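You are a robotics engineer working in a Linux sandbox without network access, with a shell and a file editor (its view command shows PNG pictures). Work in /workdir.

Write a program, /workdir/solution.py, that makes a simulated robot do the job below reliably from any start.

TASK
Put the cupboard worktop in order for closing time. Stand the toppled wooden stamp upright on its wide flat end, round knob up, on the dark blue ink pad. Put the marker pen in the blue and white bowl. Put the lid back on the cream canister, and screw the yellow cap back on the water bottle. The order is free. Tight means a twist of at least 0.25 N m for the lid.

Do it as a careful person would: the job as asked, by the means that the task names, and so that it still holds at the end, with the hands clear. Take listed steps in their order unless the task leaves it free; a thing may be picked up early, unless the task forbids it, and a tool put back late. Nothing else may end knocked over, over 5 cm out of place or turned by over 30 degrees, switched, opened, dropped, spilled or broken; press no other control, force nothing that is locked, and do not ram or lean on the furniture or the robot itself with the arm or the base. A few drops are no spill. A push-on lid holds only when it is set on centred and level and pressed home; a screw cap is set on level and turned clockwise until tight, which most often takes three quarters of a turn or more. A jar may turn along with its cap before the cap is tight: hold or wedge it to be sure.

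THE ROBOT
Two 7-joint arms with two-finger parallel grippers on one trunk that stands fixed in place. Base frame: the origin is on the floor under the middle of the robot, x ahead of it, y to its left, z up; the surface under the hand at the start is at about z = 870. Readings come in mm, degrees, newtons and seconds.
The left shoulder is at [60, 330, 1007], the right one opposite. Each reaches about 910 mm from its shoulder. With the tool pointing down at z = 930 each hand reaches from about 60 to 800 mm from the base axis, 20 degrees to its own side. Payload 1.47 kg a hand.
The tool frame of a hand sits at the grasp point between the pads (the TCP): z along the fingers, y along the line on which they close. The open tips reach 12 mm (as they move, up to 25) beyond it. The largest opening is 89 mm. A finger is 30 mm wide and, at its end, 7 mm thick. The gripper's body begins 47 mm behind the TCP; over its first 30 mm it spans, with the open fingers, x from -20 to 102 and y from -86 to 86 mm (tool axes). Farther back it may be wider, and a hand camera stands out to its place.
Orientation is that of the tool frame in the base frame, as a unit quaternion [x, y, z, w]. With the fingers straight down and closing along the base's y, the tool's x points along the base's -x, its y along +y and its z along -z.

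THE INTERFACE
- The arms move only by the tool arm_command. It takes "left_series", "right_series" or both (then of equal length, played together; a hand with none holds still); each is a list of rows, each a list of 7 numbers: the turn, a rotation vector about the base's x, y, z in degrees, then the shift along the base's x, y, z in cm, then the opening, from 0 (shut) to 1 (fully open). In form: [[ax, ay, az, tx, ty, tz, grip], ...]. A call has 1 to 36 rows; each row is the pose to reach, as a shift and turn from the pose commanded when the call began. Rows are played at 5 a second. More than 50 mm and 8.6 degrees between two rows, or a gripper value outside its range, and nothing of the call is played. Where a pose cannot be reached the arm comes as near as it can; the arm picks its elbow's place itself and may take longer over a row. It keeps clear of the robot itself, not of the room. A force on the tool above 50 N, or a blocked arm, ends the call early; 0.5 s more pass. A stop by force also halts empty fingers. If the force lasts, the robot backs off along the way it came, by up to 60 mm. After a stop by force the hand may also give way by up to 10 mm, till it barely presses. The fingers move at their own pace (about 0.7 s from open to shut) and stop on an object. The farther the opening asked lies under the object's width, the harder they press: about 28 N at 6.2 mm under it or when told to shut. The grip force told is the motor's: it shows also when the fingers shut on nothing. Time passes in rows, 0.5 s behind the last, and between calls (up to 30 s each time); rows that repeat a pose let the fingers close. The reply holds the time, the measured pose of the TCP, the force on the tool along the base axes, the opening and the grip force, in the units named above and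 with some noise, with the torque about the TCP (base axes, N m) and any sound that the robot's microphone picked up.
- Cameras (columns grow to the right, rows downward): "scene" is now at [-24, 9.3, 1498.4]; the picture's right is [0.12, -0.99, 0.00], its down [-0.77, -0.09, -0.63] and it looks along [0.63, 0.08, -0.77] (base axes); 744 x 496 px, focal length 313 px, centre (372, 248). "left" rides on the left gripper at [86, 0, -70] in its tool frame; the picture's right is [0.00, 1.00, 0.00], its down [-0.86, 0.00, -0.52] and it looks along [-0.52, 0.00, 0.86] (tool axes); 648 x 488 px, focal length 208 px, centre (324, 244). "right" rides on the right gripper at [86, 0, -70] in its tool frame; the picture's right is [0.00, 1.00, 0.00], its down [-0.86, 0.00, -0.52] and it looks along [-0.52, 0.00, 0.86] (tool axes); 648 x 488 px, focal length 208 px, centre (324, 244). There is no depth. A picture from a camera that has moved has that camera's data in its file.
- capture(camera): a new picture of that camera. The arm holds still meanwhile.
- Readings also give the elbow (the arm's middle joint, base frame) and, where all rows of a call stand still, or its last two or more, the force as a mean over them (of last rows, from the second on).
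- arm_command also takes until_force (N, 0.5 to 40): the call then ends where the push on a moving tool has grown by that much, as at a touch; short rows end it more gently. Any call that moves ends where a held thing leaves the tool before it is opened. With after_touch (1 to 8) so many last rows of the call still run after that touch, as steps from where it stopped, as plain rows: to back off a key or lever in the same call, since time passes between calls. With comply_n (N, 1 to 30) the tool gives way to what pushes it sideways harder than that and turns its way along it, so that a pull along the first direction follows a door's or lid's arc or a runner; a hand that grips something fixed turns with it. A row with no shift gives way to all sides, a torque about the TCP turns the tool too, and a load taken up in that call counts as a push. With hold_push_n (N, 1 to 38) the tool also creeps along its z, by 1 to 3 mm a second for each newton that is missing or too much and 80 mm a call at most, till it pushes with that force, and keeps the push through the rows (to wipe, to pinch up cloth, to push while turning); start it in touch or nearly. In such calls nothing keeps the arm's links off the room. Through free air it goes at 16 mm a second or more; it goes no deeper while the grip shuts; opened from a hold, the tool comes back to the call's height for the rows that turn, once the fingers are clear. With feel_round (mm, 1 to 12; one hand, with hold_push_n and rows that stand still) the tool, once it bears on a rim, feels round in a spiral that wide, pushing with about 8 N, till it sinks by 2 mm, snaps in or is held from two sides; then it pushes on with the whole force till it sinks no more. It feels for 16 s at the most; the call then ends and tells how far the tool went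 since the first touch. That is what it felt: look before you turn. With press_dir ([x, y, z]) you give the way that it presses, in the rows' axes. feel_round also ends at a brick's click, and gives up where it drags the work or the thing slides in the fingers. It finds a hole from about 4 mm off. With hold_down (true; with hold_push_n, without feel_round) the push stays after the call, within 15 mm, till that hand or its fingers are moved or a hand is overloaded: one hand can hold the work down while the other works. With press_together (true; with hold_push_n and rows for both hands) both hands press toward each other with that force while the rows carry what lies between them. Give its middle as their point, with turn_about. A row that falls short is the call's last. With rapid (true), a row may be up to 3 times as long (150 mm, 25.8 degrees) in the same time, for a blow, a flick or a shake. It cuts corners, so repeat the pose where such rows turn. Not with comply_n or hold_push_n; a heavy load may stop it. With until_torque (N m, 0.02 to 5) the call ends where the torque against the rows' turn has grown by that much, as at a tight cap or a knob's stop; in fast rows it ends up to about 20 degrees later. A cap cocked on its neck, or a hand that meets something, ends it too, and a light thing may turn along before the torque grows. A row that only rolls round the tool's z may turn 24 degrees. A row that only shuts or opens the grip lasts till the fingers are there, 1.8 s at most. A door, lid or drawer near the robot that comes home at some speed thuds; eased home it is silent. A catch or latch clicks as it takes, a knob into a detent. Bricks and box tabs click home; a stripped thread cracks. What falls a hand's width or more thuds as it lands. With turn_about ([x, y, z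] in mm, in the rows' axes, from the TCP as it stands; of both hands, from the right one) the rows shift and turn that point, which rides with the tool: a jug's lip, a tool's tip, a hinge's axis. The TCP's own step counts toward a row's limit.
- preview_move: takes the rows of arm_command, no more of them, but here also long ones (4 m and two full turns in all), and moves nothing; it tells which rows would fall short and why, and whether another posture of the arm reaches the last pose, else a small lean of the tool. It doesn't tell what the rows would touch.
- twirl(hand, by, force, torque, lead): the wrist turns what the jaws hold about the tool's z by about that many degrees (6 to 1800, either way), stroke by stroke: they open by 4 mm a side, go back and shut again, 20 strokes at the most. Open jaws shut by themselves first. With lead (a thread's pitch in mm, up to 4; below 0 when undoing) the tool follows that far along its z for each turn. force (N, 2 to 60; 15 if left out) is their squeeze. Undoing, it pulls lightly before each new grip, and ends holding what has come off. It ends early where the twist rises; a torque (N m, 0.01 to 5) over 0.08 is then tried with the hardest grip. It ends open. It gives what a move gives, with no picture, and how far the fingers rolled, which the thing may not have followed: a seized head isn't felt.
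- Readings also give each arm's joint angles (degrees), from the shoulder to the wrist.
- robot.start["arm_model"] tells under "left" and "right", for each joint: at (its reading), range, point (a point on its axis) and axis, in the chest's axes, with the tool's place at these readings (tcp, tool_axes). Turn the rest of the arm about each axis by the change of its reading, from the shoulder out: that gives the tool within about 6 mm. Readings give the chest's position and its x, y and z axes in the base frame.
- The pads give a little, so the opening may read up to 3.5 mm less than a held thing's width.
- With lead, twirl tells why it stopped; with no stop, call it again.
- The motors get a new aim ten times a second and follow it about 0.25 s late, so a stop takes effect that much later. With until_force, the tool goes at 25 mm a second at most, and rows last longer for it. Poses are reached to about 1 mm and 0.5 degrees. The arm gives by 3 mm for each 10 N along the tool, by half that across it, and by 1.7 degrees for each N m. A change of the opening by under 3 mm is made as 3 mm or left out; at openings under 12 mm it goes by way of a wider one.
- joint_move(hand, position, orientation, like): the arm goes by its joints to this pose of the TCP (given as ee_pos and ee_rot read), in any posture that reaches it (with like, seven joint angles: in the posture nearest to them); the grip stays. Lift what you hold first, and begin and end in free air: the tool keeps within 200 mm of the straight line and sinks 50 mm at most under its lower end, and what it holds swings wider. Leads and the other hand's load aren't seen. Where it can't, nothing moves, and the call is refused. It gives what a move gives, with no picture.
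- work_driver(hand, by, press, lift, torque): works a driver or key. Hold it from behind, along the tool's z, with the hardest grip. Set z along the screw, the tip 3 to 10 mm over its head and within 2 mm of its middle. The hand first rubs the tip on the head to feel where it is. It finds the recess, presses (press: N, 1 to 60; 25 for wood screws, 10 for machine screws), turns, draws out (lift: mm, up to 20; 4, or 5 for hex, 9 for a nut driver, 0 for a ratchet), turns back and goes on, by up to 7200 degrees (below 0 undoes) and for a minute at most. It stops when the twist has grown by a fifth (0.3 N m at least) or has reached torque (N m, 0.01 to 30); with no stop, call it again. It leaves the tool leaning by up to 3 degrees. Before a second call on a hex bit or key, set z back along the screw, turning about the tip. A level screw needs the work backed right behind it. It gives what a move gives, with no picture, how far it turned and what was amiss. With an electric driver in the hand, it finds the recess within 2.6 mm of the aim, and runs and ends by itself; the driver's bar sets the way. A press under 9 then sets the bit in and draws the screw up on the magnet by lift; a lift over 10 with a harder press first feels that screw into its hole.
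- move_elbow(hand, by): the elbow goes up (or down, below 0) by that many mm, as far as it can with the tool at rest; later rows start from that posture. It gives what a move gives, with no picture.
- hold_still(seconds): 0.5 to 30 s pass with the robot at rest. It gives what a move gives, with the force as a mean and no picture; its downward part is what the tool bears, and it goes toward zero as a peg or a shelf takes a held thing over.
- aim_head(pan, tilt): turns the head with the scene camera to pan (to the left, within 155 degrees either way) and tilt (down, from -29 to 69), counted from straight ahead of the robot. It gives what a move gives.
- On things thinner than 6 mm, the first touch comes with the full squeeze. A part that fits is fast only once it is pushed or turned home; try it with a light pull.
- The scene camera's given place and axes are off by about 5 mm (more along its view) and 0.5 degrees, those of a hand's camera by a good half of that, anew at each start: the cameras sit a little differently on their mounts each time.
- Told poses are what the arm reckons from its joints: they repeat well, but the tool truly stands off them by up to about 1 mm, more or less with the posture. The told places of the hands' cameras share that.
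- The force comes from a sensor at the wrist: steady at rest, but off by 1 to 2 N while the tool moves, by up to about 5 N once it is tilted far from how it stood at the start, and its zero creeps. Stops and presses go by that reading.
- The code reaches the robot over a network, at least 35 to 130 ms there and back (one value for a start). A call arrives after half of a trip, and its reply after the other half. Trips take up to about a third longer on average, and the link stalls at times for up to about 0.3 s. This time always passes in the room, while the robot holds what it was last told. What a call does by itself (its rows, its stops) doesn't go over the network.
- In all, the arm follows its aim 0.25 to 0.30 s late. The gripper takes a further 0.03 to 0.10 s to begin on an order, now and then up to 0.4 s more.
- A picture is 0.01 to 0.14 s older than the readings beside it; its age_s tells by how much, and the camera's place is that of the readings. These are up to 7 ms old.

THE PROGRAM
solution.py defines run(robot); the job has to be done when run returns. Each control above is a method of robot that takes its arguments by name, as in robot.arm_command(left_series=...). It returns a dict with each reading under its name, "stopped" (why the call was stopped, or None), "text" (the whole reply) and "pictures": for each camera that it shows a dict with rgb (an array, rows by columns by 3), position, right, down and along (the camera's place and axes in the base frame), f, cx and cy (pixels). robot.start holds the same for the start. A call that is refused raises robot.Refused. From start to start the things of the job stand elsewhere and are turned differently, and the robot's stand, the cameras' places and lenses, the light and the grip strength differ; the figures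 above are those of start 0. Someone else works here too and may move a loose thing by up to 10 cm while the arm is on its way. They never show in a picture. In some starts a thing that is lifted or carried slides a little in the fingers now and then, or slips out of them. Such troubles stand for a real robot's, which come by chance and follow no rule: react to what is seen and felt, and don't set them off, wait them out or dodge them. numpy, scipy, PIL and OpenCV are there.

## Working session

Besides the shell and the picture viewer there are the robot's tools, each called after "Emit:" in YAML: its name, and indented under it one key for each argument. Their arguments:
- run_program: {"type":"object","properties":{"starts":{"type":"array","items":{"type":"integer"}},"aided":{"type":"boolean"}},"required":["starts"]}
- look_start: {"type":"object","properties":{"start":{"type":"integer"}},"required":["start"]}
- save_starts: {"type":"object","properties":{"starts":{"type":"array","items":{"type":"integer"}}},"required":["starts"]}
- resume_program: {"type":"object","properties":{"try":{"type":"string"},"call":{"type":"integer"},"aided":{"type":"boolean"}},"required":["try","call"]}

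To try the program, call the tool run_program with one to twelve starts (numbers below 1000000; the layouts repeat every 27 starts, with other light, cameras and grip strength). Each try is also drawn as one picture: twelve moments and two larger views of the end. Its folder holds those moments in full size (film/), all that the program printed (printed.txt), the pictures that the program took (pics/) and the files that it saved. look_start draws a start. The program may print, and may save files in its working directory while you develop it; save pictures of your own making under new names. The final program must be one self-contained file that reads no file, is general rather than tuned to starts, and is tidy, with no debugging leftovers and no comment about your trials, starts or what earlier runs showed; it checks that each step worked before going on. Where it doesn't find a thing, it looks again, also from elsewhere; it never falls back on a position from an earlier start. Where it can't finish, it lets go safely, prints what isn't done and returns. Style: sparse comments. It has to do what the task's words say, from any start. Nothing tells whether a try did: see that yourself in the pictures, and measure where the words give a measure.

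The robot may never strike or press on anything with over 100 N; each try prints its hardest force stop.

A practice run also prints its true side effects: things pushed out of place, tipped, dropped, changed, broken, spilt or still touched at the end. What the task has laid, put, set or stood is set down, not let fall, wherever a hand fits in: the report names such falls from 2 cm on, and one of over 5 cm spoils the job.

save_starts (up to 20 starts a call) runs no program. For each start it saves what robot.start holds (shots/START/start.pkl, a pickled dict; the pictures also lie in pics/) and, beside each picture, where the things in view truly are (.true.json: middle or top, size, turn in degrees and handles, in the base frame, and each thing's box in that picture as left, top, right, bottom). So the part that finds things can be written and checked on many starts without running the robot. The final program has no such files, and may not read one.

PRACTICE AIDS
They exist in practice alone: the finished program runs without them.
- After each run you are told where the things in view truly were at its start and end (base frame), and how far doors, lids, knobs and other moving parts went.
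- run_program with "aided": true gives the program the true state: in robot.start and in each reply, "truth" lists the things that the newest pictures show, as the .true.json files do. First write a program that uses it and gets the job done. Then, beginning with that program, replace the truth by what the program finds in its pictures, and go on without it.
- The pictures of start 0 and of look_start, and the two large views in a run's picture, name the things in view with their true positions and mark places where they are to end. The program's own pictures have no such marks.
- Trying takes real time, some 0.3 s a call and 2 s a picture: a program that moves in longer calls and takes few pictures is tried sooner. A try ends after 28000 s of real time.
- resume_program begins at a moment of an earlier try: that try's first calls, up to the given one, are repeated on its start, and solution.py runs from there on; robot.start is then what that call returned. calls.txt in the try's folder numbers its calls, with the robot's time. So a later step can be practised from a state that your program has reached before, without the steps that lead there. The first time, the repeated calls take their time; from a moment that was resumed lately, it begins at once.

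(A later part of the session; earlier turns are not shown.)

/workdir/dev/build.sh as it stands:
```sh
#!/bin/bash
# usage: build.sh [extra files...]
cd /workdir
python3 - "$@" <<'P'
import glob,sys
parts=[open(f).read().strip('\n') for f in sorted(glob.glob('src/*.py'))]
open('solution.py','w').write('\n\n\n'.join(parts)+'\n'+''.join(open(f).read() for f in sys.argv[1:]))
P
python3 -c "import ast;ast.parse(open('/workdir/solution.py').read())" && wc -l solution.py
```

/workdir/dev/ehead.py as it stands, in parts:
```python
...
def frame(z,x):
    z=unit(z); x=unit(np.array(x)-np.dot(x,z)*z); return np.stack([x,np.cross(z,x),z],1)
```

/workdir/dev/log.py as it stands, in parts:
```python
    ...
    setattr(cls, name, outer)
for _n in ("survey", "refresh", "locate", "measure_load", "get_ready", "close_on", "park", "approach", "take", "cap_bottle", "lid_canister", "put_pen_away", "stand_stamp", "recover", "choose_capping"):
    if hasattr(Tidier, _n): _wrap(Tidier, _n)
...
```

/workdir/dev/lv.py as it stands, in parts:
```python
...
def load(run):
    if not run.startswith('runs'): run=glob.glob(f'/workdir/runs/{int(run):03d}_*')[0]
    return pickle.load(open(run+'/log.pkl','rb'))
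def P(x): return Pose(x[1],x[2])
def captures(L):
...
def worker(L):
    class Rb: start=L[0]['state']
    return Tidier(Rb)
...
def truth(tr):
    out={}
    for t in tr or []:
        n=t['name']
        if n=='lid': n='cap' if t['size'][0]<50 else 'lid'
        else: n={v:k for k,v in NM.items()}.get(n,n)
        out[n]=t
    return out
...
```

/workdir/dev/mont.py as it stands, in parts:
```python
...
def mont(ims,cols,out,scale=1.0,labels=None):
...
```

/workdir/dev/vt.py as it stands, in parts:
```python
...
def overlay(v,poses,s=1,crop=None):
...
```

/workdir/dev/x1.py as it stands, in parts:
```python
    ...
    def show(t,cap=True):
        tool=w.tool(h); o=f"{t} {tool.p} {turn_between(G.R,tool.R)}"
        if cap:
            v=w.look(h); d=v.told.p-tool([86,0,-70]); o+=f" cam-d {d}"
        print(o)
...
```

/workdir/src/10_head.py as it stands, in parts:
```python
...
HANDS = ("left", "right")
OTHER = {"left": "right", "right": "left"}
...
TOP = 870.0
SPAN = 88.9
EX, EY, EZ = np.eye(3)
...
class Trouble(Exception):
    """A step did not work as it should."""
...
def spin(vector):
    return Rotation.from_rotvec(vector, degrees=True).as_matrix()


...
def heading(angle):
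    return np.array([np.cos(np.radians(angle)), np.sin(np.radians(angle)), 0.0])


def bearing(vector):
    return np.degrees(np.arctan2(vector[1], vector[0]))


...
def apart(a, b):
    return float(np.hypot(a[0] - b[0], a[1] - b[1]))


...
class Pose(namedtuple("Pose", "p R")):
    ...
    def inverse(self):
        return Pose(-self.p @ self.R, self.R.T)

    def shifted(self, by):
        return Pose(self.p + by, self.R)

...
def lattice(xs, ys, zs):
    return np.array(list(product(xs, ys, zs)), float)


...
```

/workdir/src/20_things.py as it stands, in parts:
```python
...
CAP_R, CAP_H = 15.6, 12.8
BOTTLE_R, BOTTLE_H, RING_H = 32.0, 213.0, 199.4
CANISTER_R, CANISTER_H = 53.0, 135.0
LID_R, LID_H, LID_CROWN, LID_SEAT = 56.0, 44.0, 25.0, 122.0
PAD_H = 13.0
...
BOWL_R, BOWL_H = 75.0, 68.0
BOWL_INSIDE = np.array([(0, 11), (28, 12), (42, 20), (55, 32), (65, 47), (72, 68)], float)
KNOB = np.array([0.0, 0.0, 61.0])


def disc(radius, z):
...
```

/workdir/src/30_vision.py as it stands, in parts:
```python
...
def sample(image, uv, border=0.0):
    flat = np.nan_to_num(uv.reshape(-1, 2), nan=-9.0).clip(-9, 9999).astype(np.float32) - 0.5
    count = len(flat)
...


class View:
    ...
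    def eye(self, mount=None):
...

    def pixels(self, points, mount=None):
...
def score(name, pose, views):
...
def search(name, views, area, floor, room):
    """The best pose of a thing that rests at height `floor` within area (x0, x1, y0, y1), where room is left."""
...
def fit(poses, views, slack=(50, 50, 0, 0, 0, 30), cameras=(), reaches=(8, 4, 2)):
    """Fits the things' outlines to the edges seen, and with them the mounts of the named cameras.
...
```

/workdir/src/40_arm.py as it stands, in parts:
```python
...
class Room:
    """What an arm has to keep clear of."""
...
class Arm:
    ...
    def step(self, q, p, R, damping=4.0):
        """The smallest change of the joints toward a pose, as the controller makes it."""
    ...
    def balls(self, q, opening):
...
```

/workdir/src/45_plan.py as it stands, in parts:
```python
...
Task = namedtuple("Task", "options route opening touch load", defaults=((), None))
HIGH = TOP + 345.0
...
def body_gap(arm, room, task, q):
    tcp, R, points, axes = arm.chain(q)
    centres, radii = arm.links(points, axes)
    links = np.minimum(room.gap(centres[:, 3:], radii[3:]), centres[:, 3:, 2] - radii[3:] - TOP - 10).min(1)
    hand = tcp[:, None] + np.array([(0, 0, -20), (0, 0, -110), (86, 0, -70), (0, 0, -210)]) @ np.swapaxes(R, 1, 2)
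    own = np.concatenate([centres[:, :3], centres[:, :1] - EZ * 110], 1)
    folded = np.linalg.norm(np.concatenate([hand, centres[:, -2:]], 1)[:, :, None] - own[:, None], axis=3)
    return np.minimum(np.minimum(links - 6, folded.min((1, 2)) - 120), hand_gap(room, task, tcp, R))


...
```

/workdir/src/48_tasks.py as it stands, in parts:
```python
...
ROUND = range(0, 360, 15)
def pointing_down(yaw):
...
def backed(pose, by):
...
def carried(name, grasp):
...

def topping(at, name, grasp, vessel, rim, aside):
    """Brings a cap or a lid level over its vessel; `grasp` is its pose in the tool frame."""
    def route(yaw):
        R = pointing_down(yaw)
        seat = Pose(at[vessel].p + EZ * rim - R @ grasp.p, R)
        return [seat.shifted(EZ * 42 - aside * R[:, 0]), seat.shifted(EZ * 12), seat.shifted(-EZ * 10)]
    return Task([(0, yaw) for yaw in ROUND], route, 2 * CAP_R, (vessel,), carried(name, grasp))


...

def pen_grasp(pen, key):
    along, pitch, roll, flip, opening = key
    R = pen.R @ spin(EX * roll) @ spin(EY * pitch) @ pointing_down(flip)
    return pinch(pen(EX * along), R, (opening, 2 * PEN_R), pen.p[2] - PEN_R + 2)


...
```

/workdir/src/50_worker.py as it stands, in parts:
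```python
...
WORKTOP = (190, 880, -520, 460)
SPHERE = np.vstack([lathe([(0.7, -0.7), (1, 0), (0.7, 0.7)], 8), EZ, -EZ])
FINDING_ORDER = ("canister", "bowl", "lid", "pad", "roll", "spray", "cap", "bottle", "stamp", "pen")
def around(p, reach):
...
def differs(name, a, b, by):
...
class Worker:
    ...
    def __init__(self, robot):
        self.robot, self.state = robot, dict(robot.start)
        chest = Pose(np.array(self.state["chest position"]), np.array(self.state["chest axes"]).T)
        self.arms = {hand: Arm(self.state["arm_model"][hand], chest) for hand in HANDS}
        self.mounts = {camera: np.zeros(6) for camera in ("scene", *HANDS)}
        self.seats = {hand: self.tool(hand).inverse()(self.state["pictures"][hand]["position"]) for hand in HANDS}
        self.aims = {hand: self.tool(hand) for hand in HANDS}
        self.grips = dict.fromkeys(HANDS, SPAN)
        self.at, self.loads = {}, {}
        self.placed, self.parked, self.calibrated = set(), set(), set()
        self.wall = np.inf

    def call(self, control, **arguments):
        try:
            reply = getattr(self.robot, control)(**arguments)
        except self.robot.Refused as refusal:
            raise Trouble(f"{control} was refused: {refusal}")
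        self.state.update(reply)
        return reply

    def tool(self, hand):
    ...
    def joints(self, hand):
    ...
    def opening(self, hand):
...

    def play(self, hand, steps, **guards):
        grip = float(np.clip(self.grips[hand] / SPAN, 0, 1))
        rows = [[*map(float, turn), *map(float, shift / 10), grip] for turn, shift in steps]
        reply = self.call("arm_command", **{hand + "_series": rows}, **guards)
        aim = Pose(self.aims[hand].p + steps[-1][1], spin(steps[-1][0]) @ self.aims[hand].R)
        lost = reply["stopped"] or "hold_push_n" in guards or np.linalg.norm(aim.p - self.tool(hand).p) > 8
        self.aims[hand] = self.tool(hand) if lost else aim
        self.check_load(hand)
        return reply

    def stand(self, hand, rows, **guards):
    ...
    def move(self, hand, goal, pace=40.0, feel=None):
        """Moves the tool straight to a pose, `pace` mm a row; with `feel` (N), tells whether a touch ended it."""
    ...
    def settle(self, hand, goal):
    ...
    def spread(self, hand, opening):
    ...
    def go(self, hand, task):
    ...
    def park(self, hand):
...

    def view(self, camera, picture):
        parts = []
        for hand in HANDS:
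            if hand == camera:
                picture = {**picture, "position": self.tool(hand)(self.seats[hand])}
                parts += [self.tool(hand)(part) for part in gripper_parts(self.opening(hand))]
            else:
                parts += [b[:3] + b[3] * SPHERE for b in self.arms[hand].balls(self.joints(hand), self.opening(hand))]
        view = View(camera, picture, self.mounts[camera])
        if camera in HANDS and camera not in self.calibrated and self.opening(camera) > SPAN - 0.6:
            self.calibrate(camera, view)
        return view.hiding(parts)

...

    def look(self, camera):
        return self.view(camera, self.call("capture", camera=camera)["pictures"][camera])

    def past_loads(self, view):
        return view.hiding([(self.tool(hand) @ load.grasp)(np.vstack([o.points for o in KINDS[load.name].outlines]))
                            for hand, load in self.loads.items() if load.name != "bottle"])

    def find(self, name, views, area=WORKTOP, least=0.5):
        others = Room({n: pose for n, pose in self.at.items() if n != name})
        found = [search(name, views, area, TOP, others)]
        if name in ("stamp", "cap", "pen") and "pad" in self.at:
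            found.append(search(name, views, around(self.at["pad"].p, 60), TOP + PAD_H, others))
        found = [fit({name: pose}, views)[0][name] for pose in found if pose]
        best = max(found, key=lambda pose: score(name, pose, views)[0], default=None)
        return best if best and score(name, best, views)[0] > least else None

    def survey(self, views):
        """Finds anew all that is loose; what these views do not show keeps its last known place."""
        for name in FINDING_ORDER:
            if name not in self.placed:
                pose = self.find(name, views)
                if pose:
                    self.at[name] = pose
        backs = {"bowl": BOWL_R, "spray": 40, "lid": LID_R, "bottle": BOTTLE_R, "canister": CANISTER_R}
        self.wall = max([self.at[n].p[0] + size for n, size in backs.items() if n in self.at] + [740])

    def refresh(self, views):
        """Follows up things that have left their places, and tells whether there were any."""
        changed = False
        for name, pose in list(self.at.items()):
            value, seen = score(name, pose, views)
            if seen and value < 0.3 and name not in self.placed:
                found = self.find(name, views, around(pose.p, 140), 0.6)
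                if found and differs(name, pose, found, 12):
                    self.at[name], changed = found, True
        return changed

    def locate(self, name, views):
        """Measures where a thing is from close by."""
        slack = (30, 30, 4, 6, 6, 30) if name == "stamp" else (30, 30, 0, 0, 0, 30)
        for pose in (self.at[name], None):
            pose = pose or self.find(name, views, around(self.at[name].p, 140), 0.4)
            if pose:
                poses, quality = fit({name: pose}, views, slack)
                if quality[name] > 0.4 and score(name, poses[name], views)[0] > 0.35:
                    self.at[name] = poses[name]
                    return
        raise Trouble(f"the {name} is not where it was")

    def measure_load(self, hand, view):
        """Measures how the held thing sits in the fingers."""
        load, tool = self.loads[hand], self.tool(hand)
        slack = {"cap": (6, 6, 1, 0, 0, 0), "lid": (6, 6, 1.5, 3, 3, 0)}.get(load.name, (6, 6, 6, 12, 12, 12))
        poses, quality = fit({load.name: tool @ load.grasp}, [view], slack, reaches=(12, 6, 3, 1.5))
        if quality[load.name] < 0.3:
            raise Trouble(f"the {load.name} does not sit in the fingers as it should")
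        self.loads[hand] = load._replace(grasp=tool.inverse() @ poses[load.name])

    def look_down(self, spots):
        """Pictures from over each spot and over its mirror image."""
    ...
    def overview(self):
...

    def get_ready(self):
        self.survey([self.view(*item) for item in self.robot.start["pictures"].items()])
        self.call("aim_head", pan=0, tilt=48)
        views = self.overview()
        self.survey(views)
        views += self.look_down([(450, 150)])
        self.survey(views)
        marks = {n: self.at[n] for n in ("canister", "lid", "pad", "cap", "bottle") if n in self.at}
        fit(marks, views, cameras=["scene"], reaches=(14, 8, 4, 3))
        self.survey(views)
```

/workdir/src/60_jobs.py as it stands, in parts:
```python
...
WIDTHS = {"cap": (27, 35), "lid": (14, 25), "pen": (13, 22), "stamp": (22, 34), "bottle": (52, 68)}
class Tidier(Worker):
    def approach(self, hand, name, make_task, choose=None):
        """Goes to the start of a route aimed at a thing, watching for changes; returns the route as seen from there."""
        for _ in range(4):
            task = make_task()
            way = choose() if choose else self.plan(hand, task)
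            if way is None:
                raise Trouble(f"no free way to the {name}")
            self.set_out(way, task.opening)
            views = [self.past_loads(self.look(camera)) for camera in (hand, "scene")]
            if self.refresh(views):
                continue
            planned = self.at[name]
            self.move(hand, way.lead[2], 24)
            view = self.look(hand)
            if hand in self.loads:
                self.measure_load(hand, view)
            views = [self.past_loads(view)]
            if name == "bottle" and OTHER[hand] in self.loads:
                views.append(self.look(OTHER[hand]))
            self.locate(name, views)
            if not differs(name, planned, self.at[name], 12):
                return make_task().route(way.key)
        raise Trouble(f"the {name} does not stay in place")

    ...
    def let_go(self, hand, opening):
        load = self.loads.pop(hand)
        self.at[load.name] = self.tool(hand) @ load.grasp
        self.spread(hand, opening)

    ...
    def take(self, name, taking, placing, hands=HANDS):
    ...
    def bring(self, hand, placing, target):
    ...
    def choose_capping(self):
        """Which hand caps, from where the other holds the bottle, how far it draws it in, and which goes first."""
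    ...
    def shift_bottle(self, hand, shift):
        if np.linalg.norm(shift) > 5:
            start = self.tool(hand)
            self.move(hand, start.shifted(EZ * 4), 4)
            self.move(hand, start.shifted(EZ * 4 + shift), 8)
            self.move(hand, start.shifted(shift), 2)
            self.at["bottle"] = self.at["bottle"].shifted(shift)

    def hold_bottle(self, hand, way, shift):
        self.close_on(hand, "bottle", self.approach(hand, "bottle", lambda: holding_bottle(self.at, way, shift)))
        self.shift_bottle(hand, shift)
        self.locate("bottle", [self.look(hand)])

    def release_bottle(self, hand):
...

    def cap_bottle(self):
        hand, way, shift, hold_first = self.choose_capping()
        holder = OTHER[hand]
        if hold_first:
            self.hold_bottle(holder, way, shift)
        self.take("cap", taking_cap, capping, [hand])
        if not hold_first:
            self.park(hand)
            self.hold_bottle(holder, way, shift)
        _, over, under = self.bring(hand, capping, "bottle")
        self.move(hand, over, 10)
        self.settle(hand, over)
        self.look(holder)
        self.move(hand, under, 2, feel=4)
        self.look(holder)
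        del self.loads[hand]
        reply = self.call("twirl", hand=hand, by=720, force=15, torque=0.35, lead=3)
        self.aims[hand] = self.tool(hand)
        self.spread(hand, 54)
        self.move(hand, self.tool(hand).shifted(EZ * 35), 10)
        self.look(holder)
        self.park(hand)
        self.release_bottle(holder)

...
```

```bash
cd /workdir; python3 - <<'E'
p='/workdir/src/45_plan.py'; s=open(p).read()
s=s.replace('folded.min((1, 2)) - 120','folded.min((1, 2)) - 138'); open(p,'w').write(s)

p='/workdir/src/50_worker.py'; s=open(p).read()
s=s.replace('''    def view(self, camera, picture):
        parts = []''','''    def view(self, camera, picture, floor=0.0):
        """A picture without what the arms cover of things that are higher than `floor`."""
        parts = []''')
s=s.replace('''                parts += [b[:3] + b[3] * SPHERE for b in self.arms[hand].balls(self.joints(hand), self.opening(hand))]''',
'''                balls = self.arms[hand].balls(self.joints(hand), self.opening(hand))
                parts += [ball[:3] + ball[3] * SPHERE for ball in balls if ball[2] + ball[3] > floor]''')
s=s.replace('''    def look(self, camera):
        return self.view(camera, self.call("capture", camera=camera)["pictures"][camera])''','''    def look(self, camera, floor=0.0):
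        return self.view(camera, self.call("capture", camera=camera)["pictures"][camera], floor)''')
s=s.replace('''        self.state.update(reply)
        return reply''','''        self.state.update(reply)
        self.sounds += reply.get("heard", "") + " "
        return reply''')
s=s.replace('''        self.wall = np.inf

''','''        self.wall, self.sounds = np.inf, ""

''')
old=s[s.index('    def survey(self, views):'):s.index('    def refresh(')]
new='''    def survey(self, views, names=FINDING_ORDER):
        """Finds anew what is loose, and returns what these views do not show."""
        missing = []
        for name in names:
            if name not in self.placed:
                pose = self.find(name, views)
                if pose:
                    self.at[name] = pose
                else:
                    missing.append(name)
        backs = {"bowl": BOWL_R, "spray": 40, "lid": LID_R, "bottle": BOTTLE_R, "canister": CANISTER_R}
        self.wall = max([self.at[n].p[0] + size for n, size in backs.items() if n in self.at] + [740])
        return missing

'''
s=s.replace(old,new)
old=s[s.index('    def get_ready(self):'):]
new='''    def take_stock(self, first=False):
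        """Looks over the whole worktop, and again from other places while something is missing."""
        views = self.overview()
        if first:
            self.survey(views)
        views += self.look_down([(450, 150)])
        if first:
            self.survey(views)
            marks = {n: self.at[n] for n in ("canister", "lid", "pad", "cap", "bottle") if n in self.at}
            fit(marks, views, cameras=["scene"], reaches=(14, 8, 4, 3))
        missing = self.survey(views)
        for spots in ([(620, 130), (330, 110)], [(600, 340), (340, 330)]):
            if set(missing) - set(self.loads_held()) - {"roll"}:
                missing = self.survey(self.look_down(spots), missing)

    def loads_held(self):
        return [load.name for load in self.loads.values()]

    def get_ready(self):
        self.survey([self.view(*item) for item in self.robot.start["pictures"].items()])
        self.call("aim_head", pan=0, tilt=48)
        self.take_stock(first=True)
'''
s=s.replace(old,new)
open(p,'w').write(s)

p='/workdir/src/48_tasks.py'; s=open(p).read()
s+='''

def putting_back(load):
    """Sets a thing down the way it lay, at or near the place that it came from."""
    def route(key):
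        ahead, inward, yaw = key
        spot = load.source.p + [ahead, -inward * np.sign(load.source.p[1]), 0]
        release = Pose(spot, spin(EZ * yaw) @ load.source.R)
        return [release.shifted(EZ * 55), release.shifted(EZ * 10), backed(release, 60)]
    keys = product((0, 40, 80, 130), (0, 40, 80, 130), (0, -30, 30))
    return Task([(np.hypot(*k[:2]) / 4 + abs(k[2]) / 5, k) for k in keys], route, load.width + 22, (),
                carried(load.name, load.grasp))
'''
open(p,'w').write(s)
E
python3 dev/lv.py runs/013_start0 t 44 92 | cut -c1-230 | grep -v "^   >"
```

```text
 44 t  77.6 arm_com r [397.3, -26.4, 1152.1] F[0.0, 0.0, -0.1] op31.3   
 45 t   0.0 capture right  
 46 t   0.0 capture scene  
 47 t   0.0 capture right  
      load [-0.2 -0.5 27.5] [-127.2 -127.2   -0.2] cap [ 396.9  -26.5 1131.2] err [-0.1  0.5  0.2] lean 0.1 0
 48 t   0.0 capture left  
      located bottle [403.2  -0.8 976.5] err [-0.8 -1.8  0.5]
 49 t  79.6 arm_com r [404.0, -1.2, 1122.3] F[0.2, 0.0, 0.1] op31.3   
 50 t   0.0 capture left  
 51 t  82.2 arm_com r [403.9, -0.6, 1110.2] F[0.0, -0.1, 0.6] op31.3 until_force=4 stopped in row 10 (right hand): the force on the tool changed by as much as was asked; the 
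 52 t   0.0 capture left  
 53 t 118.8 twirl r [403.8, 0.4, 1106.2] F[-0.1, -0.1, -0.1] op46.2 by=720 the twist at the wrist rose to the torque asked for {'fingers rolled': 438.0, 'strokes': 5}
 54 t 120.0 arm_com r [403.8, 0.4, 1106.3] F[-0.1, 0.0, 0.0] op53.7   
 55 t 121.6 arm_com r [403.3, 0.1, 1140.9] F[0.0, -0.1, 0.0] op53.7   
 56 t   0.0 capture left  
 57 t 123.4 arm_com r [351.1, -48.1, 1269.6] F[0.0, -0.2, 0.0] op53.7   
 58 t 127.8 arm_com r [419.8, -419.8, 1270.3] F[0.9, 0.7, 0.1] op88.4   
 59 t 129.2 arm_com l [403.5, 1.5, 982.5] F[0.0, 0.2, 0.0] op88.4   
 60 t 131.2 arm_com l [388.4, 84.8, 982.9] F[0.3, 0.0, 0.1] op88.4   
 61 t 133.4 arm_com l [389.1, 84.9, 1270.7] F[0.4, 0.1, 0.1] op88.4   
 62 t 138.4 arm_com l [420.4, 420.5, 1269.9] F[0.0, -0.3, -0.1] op88.4   
 63 t   0.0 capture scene  
 64 t   0.0 capture left  
 65 t   0.0 capture right  
 66 t 141.4 arm_com r [457.7, -253.9, 1270.4] F[0.1, -0.2, 0.1] op45.6   
 67 t   0.0 capture right  
 68 t   0.0 capture scene  
 69 t 144.8 arm_com r [487.0, -248.7, 987.9] F[0.0, -0.2, 0.2] op45.6   
 70 t   0.0 capture right  
      located lid [ 487.8 -248.9  892. ] err [-0.2  1.1  0. ]
 71 t 145.9 arm_com r [487.0, -248.7, 988.2] F[0.0, -0.3, 0.1] op45.6   
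 72 t 147.3 arm_com r [487.2, -248.8, 952.9] F[-0.2, -0.1, -0.2] op45.6   
 73 t 149.6 arm_com r [487.0, -249.1, 922.8] F[0.1, -0.1, 0.2] op45.6 until_force=4  
 74 t 150.6 arm_com r [488.5, -248.8, 923.3] F[0.1, -0.1, 0.2] op45.6   
 75 t 152.0 arm_com r [488.5, -248.8, 923.2] F[0.0, 0.0, 0.3] op20.7   
 76 t 153.6 arm_com r [488.6, -248.1, 958.8] F[-0.2, -0.2, -0.7] op20.7   
 77 t   0.0 capture right  
      load [ 0.1 -0.4 53.7] [-155.5   90.1   -0.5] lid [ 488.9 -248.1  927.1] err [-0.1  0.9  0.1] lean 0.7 0
 78 t 156.1 arm_com r [488.2, -246.9, 1101.2] F[-0.1, -0.3, -0.5] op20.7   
 79 t 159.2 arm_com r [225.2, -192.0, 1100.7] F[0.2, -0.1, -0.5] op20.4   
 80 t   0.0 capture right  
 81 t   0.0 capture scene  
 82 t   0.0 capture right  
      load [ 1.  -3.4 53. ] [-152.6   88.4    2. ] lid [ 225.3 -189.8 1069.6] err [-0.7  1.2 -0.4] lean 3.8 4
      located canister [ 277.4 -161.5  937.5] err [0.4 0.5 0.5]
 83 t 161.7 arm_com r [278.8, -164.6, 1070.1] F[0.1, -0.2, -0.6] op20.4   
 84 t 165.3 arm_com r [278.0, -163.9, 1046.7] F[-0.5, 0.4, 1.0] op20.4 until_force=4 stopped in row 15 (right hand): the force on the tool changed by as much as was asked; the 
 85 t   0.0 capture right  
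 86 t 168.8 arm_com r [279.2, -162.7, 1043.0] F[-6.5, -2.5, 30.2] op20.4 hold_push_n=30  {'heard': 'snap'}
 87 t 171.0 arm_com r [278.8, -164.6, 1042.9] F[-1.0, 0.1, 0.0] op20.4 hold_push_n=1  
 88 t 172.3 arm_com r [278.8, -164.6, 1043.0] F[0.2, -0.2, -0.1] op46.2   
 89 t 174.0 arm_com r [278.5, -164.6, 1102.6] F[0.0, -0.1, -0.3] op46.2   
 90 t   0.0 capture right  
 91 t 175.8 arm_com r [277.1, -164.5, 1269.5] F[0.3, -0.3, -0.2] op46.2   
 92 t 179.7 arm_com r [419.6, -420.0, 1269.1] F[1.1, 0.7, 0.1] op88.7   
```

```bash
cd /workdir; python3 dev/lv.py runs/013_start0 p 47 52 56 90
```

```text
(no output)
```

View /tmp/m.png

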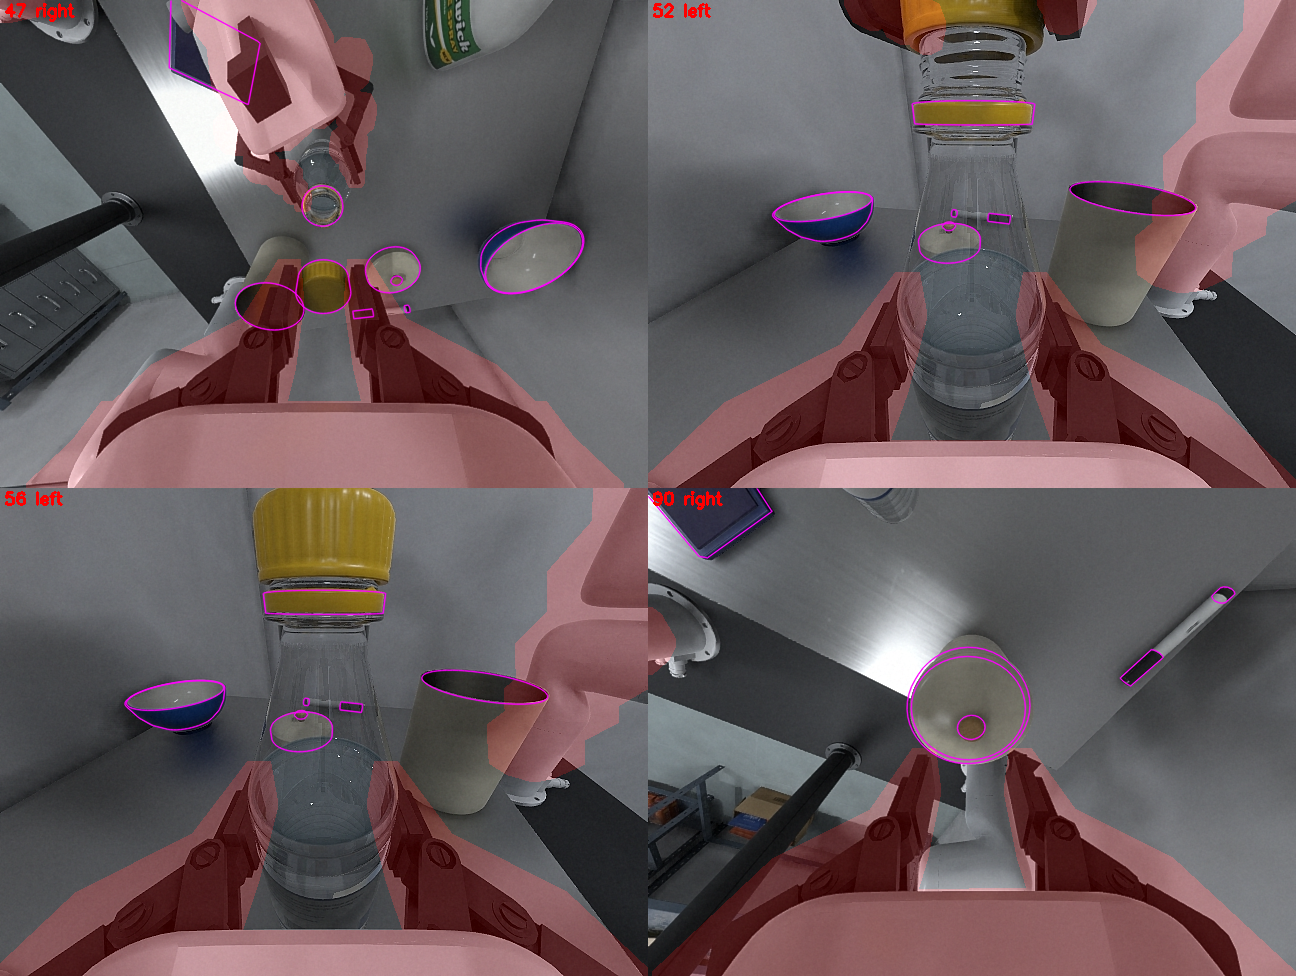

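```bash
cd /workdir; cat > /tmp/a.py <<'E'
import sys; sys.path.insert(0,'/workdir/dev')
from lv import *
def gv(L,n,floor=0):
    for k,e,nxt in captures(L):
        if k==n:
            w=worker(L); w.calibrated=set(HANDS); w.state.update(e['state']); w.mounts=nxt['mounts']
            cam,pic=next(iter(e['pics'].items())); pic={**pic,'rgb':cv2.imdecode(pic['rgb'],1)}
            v=w.view(cam,pic,floor); v.rgb=pic['rgb']; return v,w,e
ims=[]
for run,n,side in (('runs/013_start0',47,56),('runs/013_start8',45,None),('runs/012_start0',47,None),('runs/011_start0',47,None)):
    L=load(run)
    T={}
    caps=[k for k,e,_ in captures(L) if 'right' in e['pics'] and 'right' in e['loads'] and e['loads']['right'][1]=='cap']; n=caps[-1]
    k=0
    for e in L:
        if e['kind']=='call':
            k+=1
            if k<=n: T.update(truth(e['reply'].get('truth')))
    v,w,e=gv(L,n,1065); b=P(e['at']['bottle']); cap=w.tool('right')@P(e['loads']['right'][2])
    p,q=fit({'bottle':b},[v],(30,30,0,0,0,0)); print(run,n,p['bottle'].p,T['bottle']['centre'],q,score('bottle',p['bottle'],[v]))
    c,q=fit({'cap':cap},[v],(6,6,1,0,0,0)); print('   cap',c['cap'].p,T['cap']['centre'],q)
    c2,q=fit({'cap':cap},[v],(6,6,3,8,8,0)); print('   cap',c2['cap'].p,c2['cap'].lean,q)
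    ims.append(overlay(v,p,6,(p['bottle'](EZ*200),32))); ims.append(overlay(v,c2,5,(c2['cap'](EZ*6),38)))
    if side:
        v,w,e=gv(L,side); p,q=fit({'bottle':b,'cap':b.shifted(EZ*204)},[v],(6,6,4,5,5,0)); print(p['cap'].p-p['bottle'].p,p['cap'].lean,q)
        p,q=fit({'cap':b.shifted(EZ*204)},[v],(6,6,4,5,5,0)); print(p['cap'].p,p['cap'].lean,q)
mont(ims,4,'/tmp/m.png')
E
python3 /tmp/a.py
```

```text
runs/013_start0 47 [402.8   0.2 870. ] [404.0, 1.0, 976.0] {'bottle': np.float64(0.627906976744186)} (0.6159815141267865, 1)
   cap [ 396.9  -26.6 1124.5] [397.0, -27.0, 1131.0] {'cap': np.float64(0.967741935483871)}
   cap [ 397.2  -26.8 1124.2] 2.6381791356268596 {'cap': np.float64(1.0)}
[  0.   -0.2 202.7] 1.5863952912276076 {'bottle': np.float64(0.8032786885245902), 'cap': np.float64(0.5957446808510638)}
[ 403.     0.9 1072.9] 1.585894005308099 {'cap': np.float64(0.5957446808510638)}
runs/013_start8 45 [384.6  52.8 870. ] [386.0, 53.0, 976.0] {'bottle': np.float64(0.45454545454545453)} (0.538751959150196, 1)
   cap [ 377.1   24.4 1124.5] [379.0, 25.0, 1132.0] {'cap': np.float64(0.84375)}
   cap [ 377.5   23.9 1123.7] 2.8478360373149885 {'cap': np.float64(0.9696969696969697)}
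runs/012_start0 47 [404.3   0.7 870. ] [405.0, 1.0, 976.0] {'bottle': np.float64(0.6046511627906976)} (0.5544076022225609, 1)
   cap [ 397.8  -26.6 1124.3] [398.0, -27.0, 1132.0] {'cap': np.float64(0.8709677419354839)}
   cap [ 398.2  -26.8 1123.9] 3.33661800756992 {'cap': np.float64(0.967741935483871)}
runs/011_start0 47 [403.2  -0.1 870. ] [404.0, 0.0, 976.0] {'bottle': np.float64(0.6046511627906976)} (0.6297093647000925, 1)
   cap [ 396.6  -25.5 1124.1] [397.0, -26.0, 1131.0] {'cap': np.float64(0.9354838709677419)}
   cap [ 397.   -25.7 1123.8] 2.8767933644865824 {'cap': np.float64(0.967741935483871)}
```

View /tmp/m.png

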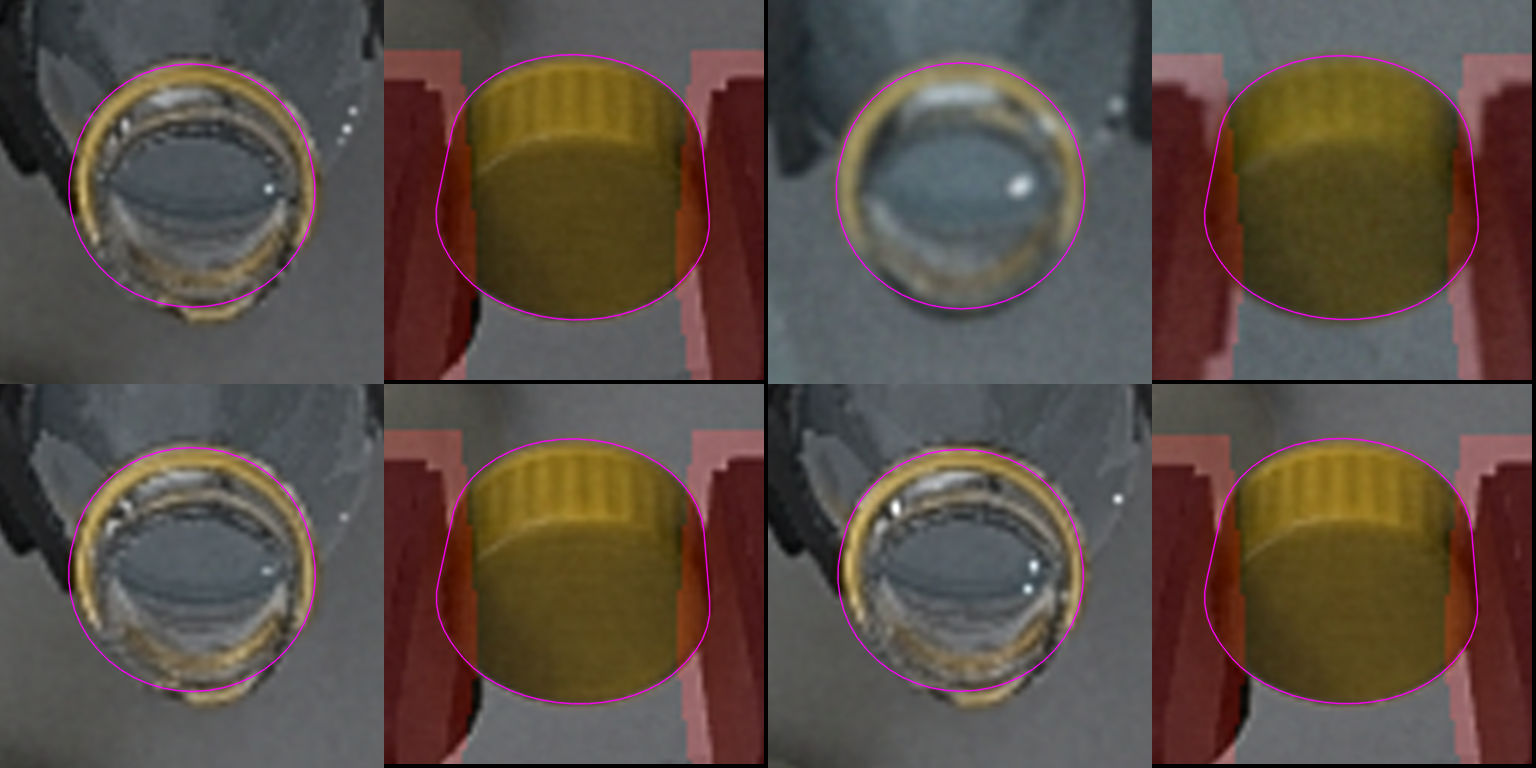

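```bash
cd /workdir; python3 - <<'E'
p='/workdir/src/20_things.py'; s=open(p).read()
s=s.replace("BOTTLE_R, BOTTLE_H, RING_H = 32.0, 213.0, 199.4","BOTTLE_R, BOTTLE_H, RING_H, CAP_SEAT = 32.0, 213.0, 199.4, 203.0")
s=s.replace('''KNOB = np.array([0.0, 0.0, 61.0])
''','''KNOB = np.array([0.0, 0.0, 61.0])
HOMES = {"cap": "bottle", "lid": "canister", "pen": "bowl", "stamp": "pad"}
''')
open(p,'w').write(s)

p='/workdir/src/48_tasks.py'; s=open(p).read()
old=s[s.index('def topping('):s.index('def pen_grasp(')]
new='''def topping(at, name, grasp, rim, aside, level):
    """Brings a cap or a lid over its vessel; `grasp` is its pose in the tool frame."""
    def route(yaw):
        R = pointing_down(yaw) @ level
        seat = Pose(at[HOMES[name]].p + EZ * rim - R @ grasp.p, R)
        return [seat.shifted(EZ * 42 - aside * heading(bearing(R[:, 0]))), seat.shifted(EZ * 12), seat.shifted(-EZ * 16)]
    return Task([(0, yaw) for yaw in ROUND], route, 2 * CAP_R, (HOMES[name],), carried(name, grasp))


def capping(at, grasp):
    return topping(at, "cap", grasp, BOTTLE_H, 25, np.eye(3))


def lidding(at, grasp):
    return topping(at, "lid", grasp, CANISTER_H, 60, spin(np.degrees(np.cross(grasp.R[:, 2], -EZ))))


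'''
s=s.replace(old,new); open(p,'w').write(s)

p='/workdir/src/50_worker.py'; s=open(p).read()
old=s[s.index('    def find(self'):s.index('    def locate(')]
new='''    def find(self, name, views, area=WORKTOP, least=0.5):
        others = Room({n: pose for n, pose in self.at.items() if n != name and not self.together(n, name)})
        found = [search(name, views, area, TOP, others)]
        if name in ("stamp", "cap", "pen") and "pad" in self.at:
            found.append(search(name, views, around(self.at["pad"].p, 60), TOP + PAD_H, others))
        if name == "lid" and name in self.placed:
            found.append(search(name, views, area, TOP + LID_SEAT, others))
        found = [fit({name: pose}, views)[0][name] for pose in found if pose]
        best = max(found, key=lambda pose: score(name, pose, views)[0], default=None)
        return best if best and score(name, best, views)[0] > least else None

    def together(self, a, b):
        return any({a, b} == {name, HOMES[name]} for name in self.placed)

    def loose(self):
        """The things that can be looked for; of two that are put together, one leads."""
        led = {"cap": "cap", "lid": "canister", "pen": "pen", "stamp": "stamp"}
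        skip = [led[name] for name in self.placed] + [load.name for load in self.loads.values()]
        return [name for name in FINDING_ORDER if name not in skip]

    def note(self, name, pose):
        for other in self.at:
            if self.together(name, other):
                self.at[other] = self.at[other].shifted((pose.p - self.at[name].p) * [1, 1, 0])
        self.at[name] = pose

    def survey(self, views, names=None):
        """Finds things anew, and returns those that these views do not show."""
        missing = []
        for name in names or self.loose():
            pose = self.find(name, views)
            if pose:
                self.note(name, pose)
            else:
                missing.append(name)
        backs = {"bowl": BOWL_R, "spray": 40, "lid": LID_R, "bottle": BOTTLE_R, "canister": CANISTER_R}
        self.wall = max([self.at[n].p[0] + size for n, size in backs.items() if n in self.at] + [740])
        return missing

    def refresh(self, views):
        """Follows up things that have left their places, and tells whether there were any."""
        changed = False
        for name in self.loose():
            value, seen = score(name, self.at[name], views) if name in self.at else (0, 0)
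            if seen and value < 0.3:
                found = self.find(name, views, around(self.at[name].p, 140), 0.6)
                if found and differs(name, self.at[name], found, 12):
                    self.note(name, found)
                    changed = True
        return changed

'''
s=s.replace(old,new)
s=s.replace('''            if set(missing) - set(self.loads_held()) - {"roll"}:''','''            if set(missing) - {"roll"}:''')
s=s.replace('''    def loads_held(self):
        return [load.name for load in self.loads.values()]

''','')
s=s.replace('''        slack = {"cap": (6, 6, 1, 0, 0, 0), "lid": (6, 6, 1.5, 3, 3, 0)}''','''        slack = {"cap": (6, 6, 2, 0, 0, 0), "lid": (6, 6, 1.5, 6, 6, 0)}''')
s=s.replace('''    def play(self, hand''','''    def held(self, hand):
        return self.tool(hand) @ self.loads[hand].grasp

    def play(self, hand''')
s=s.replace('''(self.tool(hand) @ load.grasp)(np.vstack''','''self.held(hand)(np.vstack''')
open(p,'w').write(s)

p='/workdir/src/60_jobs.py'; s=open(p).read()
s=s.replace('''            view = self.look(hand)
            if hand in self.loads:
                self.measure_load(hand, view)
            views = [self.past_loads(view)]
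            if name == "bottle" and OTHER[hand] in self.loads:
                views.append(self.look(OTHER[hand]))
            self.locate(name, views)
''','''            view = self.look(hand, TOP + RING_H if name == "bottle" and hand in self.loads else 0.0)
            if hand in self.loads:
                self.measure_load(hand, view)
            self.locate(name, [self.past_loads(view)])
''')
s=s.replace('''        self.shift_bottle(hand, shift)
        self.locate("bottle", [self.look(hand)])
''','''        self.shift_bottle(hand, shift)
''')
s=s.replace('''            self.at["bottle"] = self.at["bottle"].shifted(shift)''','''            self.note("bottle", self.at["bottle"].shifted(shift))''')
s=s.replace('''        load = self.loads.pop(hand)
        self.at[load.name] = self.tool(hand) @ load.grasp
''','''        self.at[self.loads[hand].name] = self.held(hand)
        del self.loads[hand]
''')
s=s[:s.index('    def cap_bottle(self):')]+'''    def lower(self, hand, over, under):
        """Lowers the load till it touches, and returns the height of its foot over the worktop."""
        self.move(hand, over, 10)
        self.settle(hand, over)
        if not self.move(hand, under, 2, feel=4):
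            raise Trouble(f"nothing was felt under the {self.loads[hand].name}")
        return self.height(hand)

    def height(self, hand):
        return self.held(hand).p[2] - TOP

    def confirm(self, hand, name):
        """Makes sure that a thing has not moved while the hand came down to it."""
        expected = self.at[name]
        self.locate(name, [self.past_loads(self.look(hand))])
        if differs(name, expected, self.at[name], 10):
            raise Trouble(f"the {name} has moved")

    def twirl(self, hand, **arguments):
        stopped = self.call("twirl", hand=hand, **arguments)["stopped"]
        self.aims[hand] = self.tool(hand)
        return stopped

    def cap_is_home(self, holder):
        """Whether the holding hand's camera shows the cap level and right down on the neck."""
        poses = {"bottle": self.at["bottle"], "cap": self.at["bottle"].shifted(EZ * CAP_SEAT)}
        poses, quality = fit(poses, [self.look(holder)], (6, 6, 4, 5, 5, 0))
        rise = poses["cap"].p[2] - poses["bottle"](EZ * RING_H)[2] + RING_H - CAP_SEAT
        print("cap", round(rise, 1), round(poses["cap"].lean, 1), quality)
        return quality["cap"] > 0.3 and rise < 1.5 and poses["cap"].lean < 5

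    def screw_cap(self, hand, holder):
        if self.lower(hand, *self.bring(hand, capping, "bottle")[1:]) > BOTTLE_H - 3.5:
            self.stand(hand, 10, hold_push_n=8, feel_round=4)
            self.stand(hand, 5, hold_push_n=2)
        if not CAP_SEAT - 2 < self.height(hand) < BOTTLE_H - 3.5:
            raise Trouble("the cap does not go over the neck")
        load = self.loads.pop(hand)
        for _ in range(2):
            stopped = self.twirl(hand, by=720, force=15, torque=0.35, lead=3)
            if stopped:
                break
        grip = self.tool(hand)
        self.spread(hand, 54)
        self.move(hand, grip.shifted(EZ * 35), 10)
        if stopped and "torque asked for" in stopped and self.cap_is_home(holder):
            self.at["cap"] = self.at["bottle"].shifted(EZ * CAP_SEAT)
            self.placed.add("cap")
            return
        self.move(hand, grip, 4, feel=4)
        self.twirl(hand, by=-900, force=25, lead=-3)
        self.spread(hand, 0)
        if self.opening(hand) > WIDTHS["cap"][0]:
            self.loads[hand] = load
        raise Trouble("the cap did not screw down tight")

    def cap_bottle(self):
        hand, way, shift, hold_first = self.choose_capping()
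        holder = OTHER[hand]
        if hold_first:
            self.hold_bottle(holder, way, shift)
        self.take("cap", taking_cap, capping, [hand])
        if not hold_first:
            self.park(hand)
            self.hold_bottle(holder, way, shift)
        self.screw_cap(hand, holder)
        self.park(hand)
        self.release_bottle(holder)

    def lid_canister(self):
        hand = self.take("lid", taking_lid, lidding)
        route = self.bring(hand, lidding, "canister")
        self.sounds = ""
        if self.lower(hand, *route[1:]) > LID_SEAT + 8:
            self.stand(hand, 10, hold_push_n=10, feel_round=6)
            self.stand(hand, 5, hold_push_n=2)
        if self.height(hand) > LID_SEAT + 8:
            raise Trouble("the lid does not go over the rim")
        self.stand(hand, 14, hold_push_n=30)
        self.stand(hand, 8, hold_push_n=1)
        if self.sounds.rfind("snap") <= self.sounds.rfind("pop"):
            raise Trouble("the lid did not snap home")
        self.let_go(hand, 46)
        self.move(hand, self.tool(hand).shifted(EZ * 60), 15)
        self.locate("lid", [self.look(hand)])
        if apart(self.at["lid"].p, self.at["canister"].p) > 8:
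            raise Trouble("the lid is not on the canister")
        self.placed.add("lid")

    def put_pen_away(self):
        hand = self.take("pen", taking_pen, dropping_off_pen)
        over, release, away = self.bring(hand, dropping_off_pen, "bowl")
        self.move(hand, over, 15)
        if self.move(hand, release, 3, feel=3) and self.tool(hand).p[2] > release.p[2] + 12:
            raise Trouble("the pen met something over the bowl")
        self.confirm(hand, "bowl")
        self.let_go(hand, 34)
        self.move(hand, away, 10)
        view = self.look(hand)
        hollow = lattice(np.arange(-64, 65, 2), np.arange(-64, 65, 2), [BOWL_H - 8])
        hollow = view.pixels(self.at["bowl"](hollow[np.hypot(*hollow.T[:2]) < 64]))
        black = 4 * np.sum(sample(view.layers["dark"] * view.free, hollow) > 0.8)
        print("pen", black)
        if black < 80:
            del self.at["pen"]
            raise Trouble("the pen is not in the bowl")
        self.placed.add("pen")

    def stand_stamp(self):
        hand = self.take("stamp", taking_stamp, standing_stamp)
        over, release, _ = self.bring(hand, standing_stamp, "pad")
        self.move(hand, over, 15)
        height = self.lower(hand, release.shifted(EZ * 12), release.shifted(-EZ * 8))
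        self.confirm(hand, "pad")
        if height > PAD_H + 8:
            raise Trouble("the stamp met something over the pad")
        self.let_go(hand, 54)
        self.move(hand, backed(self.tool(hand), 55), 8)
        self.locate("stamp", [self.look(hand)])
        foot = self.at["pad"].inverse() @ self.at["stamp"]
        print("stamp", height, foot.p, foot.lean)
        if foot.lean > 12 or np.hypot(*foot.p[:2]) > 18:
            raise Trouble("the stamp does not stand on the pad")
        self.placed.add("stamp")

    def put_back(self, hand):
        load = self.loads[hand]
        _, over, _ = self.go(hand, putting_back(load))
        self.move(hand, over, 10)
        self.move(hand, over.shifted(-EZ * 30), 2, feel=4)
        self.let_go(hand, load.width + 22)
        self.move(hand, backed(self.tool(hand), 60), 10)

    def withdraw(self, hand):
        """Takes the hand out from among the things; what it holds is lifted."""
        tool = self.aims[hand] = self.tool(hand)
        if hand in self.loads and self.loads[hand].name == "bottle":
            self.release_bottle(hand)
        elif hand in self.loads:
            self.move(hand, tool.shifted(EZ * np.clip(HIGH - 60 - tool.p[2], 0, 40)), 8)
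        elif tool.p[2] < HIGH - 60:
            self.spread(hand, min(self.opening(hand) + 16, SPAN))
            self.move(hand, backed(tool, 85 if abs(tool.R[2, 2]) < 0.3 else 45), 10, feel=15)

    def recover(self):
        """Frees both hands, takes stock anew and sets down what is still held."""
        for hand in sorted(HANDS, key=lambda h: abs(self.tool(h).R[2, 2]), reverse=True):
            self.withdraw(hand)
            self.park(hand)
        self.take_stock()
        for hand in list(self.loads):
            self.put_back(hand)
            self.park(hand)

    def attempt(self, step):
        try:
            step()
        except Trouble as trouble:
            print(f"Trouble: {trouble}.")
            return False
        return True

    def tidy(self):
        jobs = {"cap": self.cap_bottle, "lid": self.lid_canister, "pen": self.put_pen_away, "stamp": self.stand_stamp}
        well = self.attempt(self.get_ready)
        for name in [name for repeats in (2, 2, 1) for name in jobs for _ in range(repeats)]:
            if not well and not any(self.attempt(self.recover) for _ in range(3)):
                return
            well = True
            if name not in self.placed and name in self.at and HOMES[name] in self.at:
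                well = self.attempt(jobs[name]) and self.attempt(lambda: self.refresh(self.overview()))


def run(robot):
    tidier = Tidier(robot)
    tidier.tidy()
    for name, home in HOMES.items():
        if name not in tidier.placed:
            print(f"Not done: the {name} is not on or in the {home}.")
'''
open(p,'w').write(s)
p='/workdir/dev/log.py'; s=open(p).read()
s=s.replace('"choose_capping")','"choose_capping", "put_back", "take_stock", "screw_cap", "confirm")'); open(p,'w').write(s)
E
dev/build.sh dev/log.py
```

```text
1548 solution.py
```

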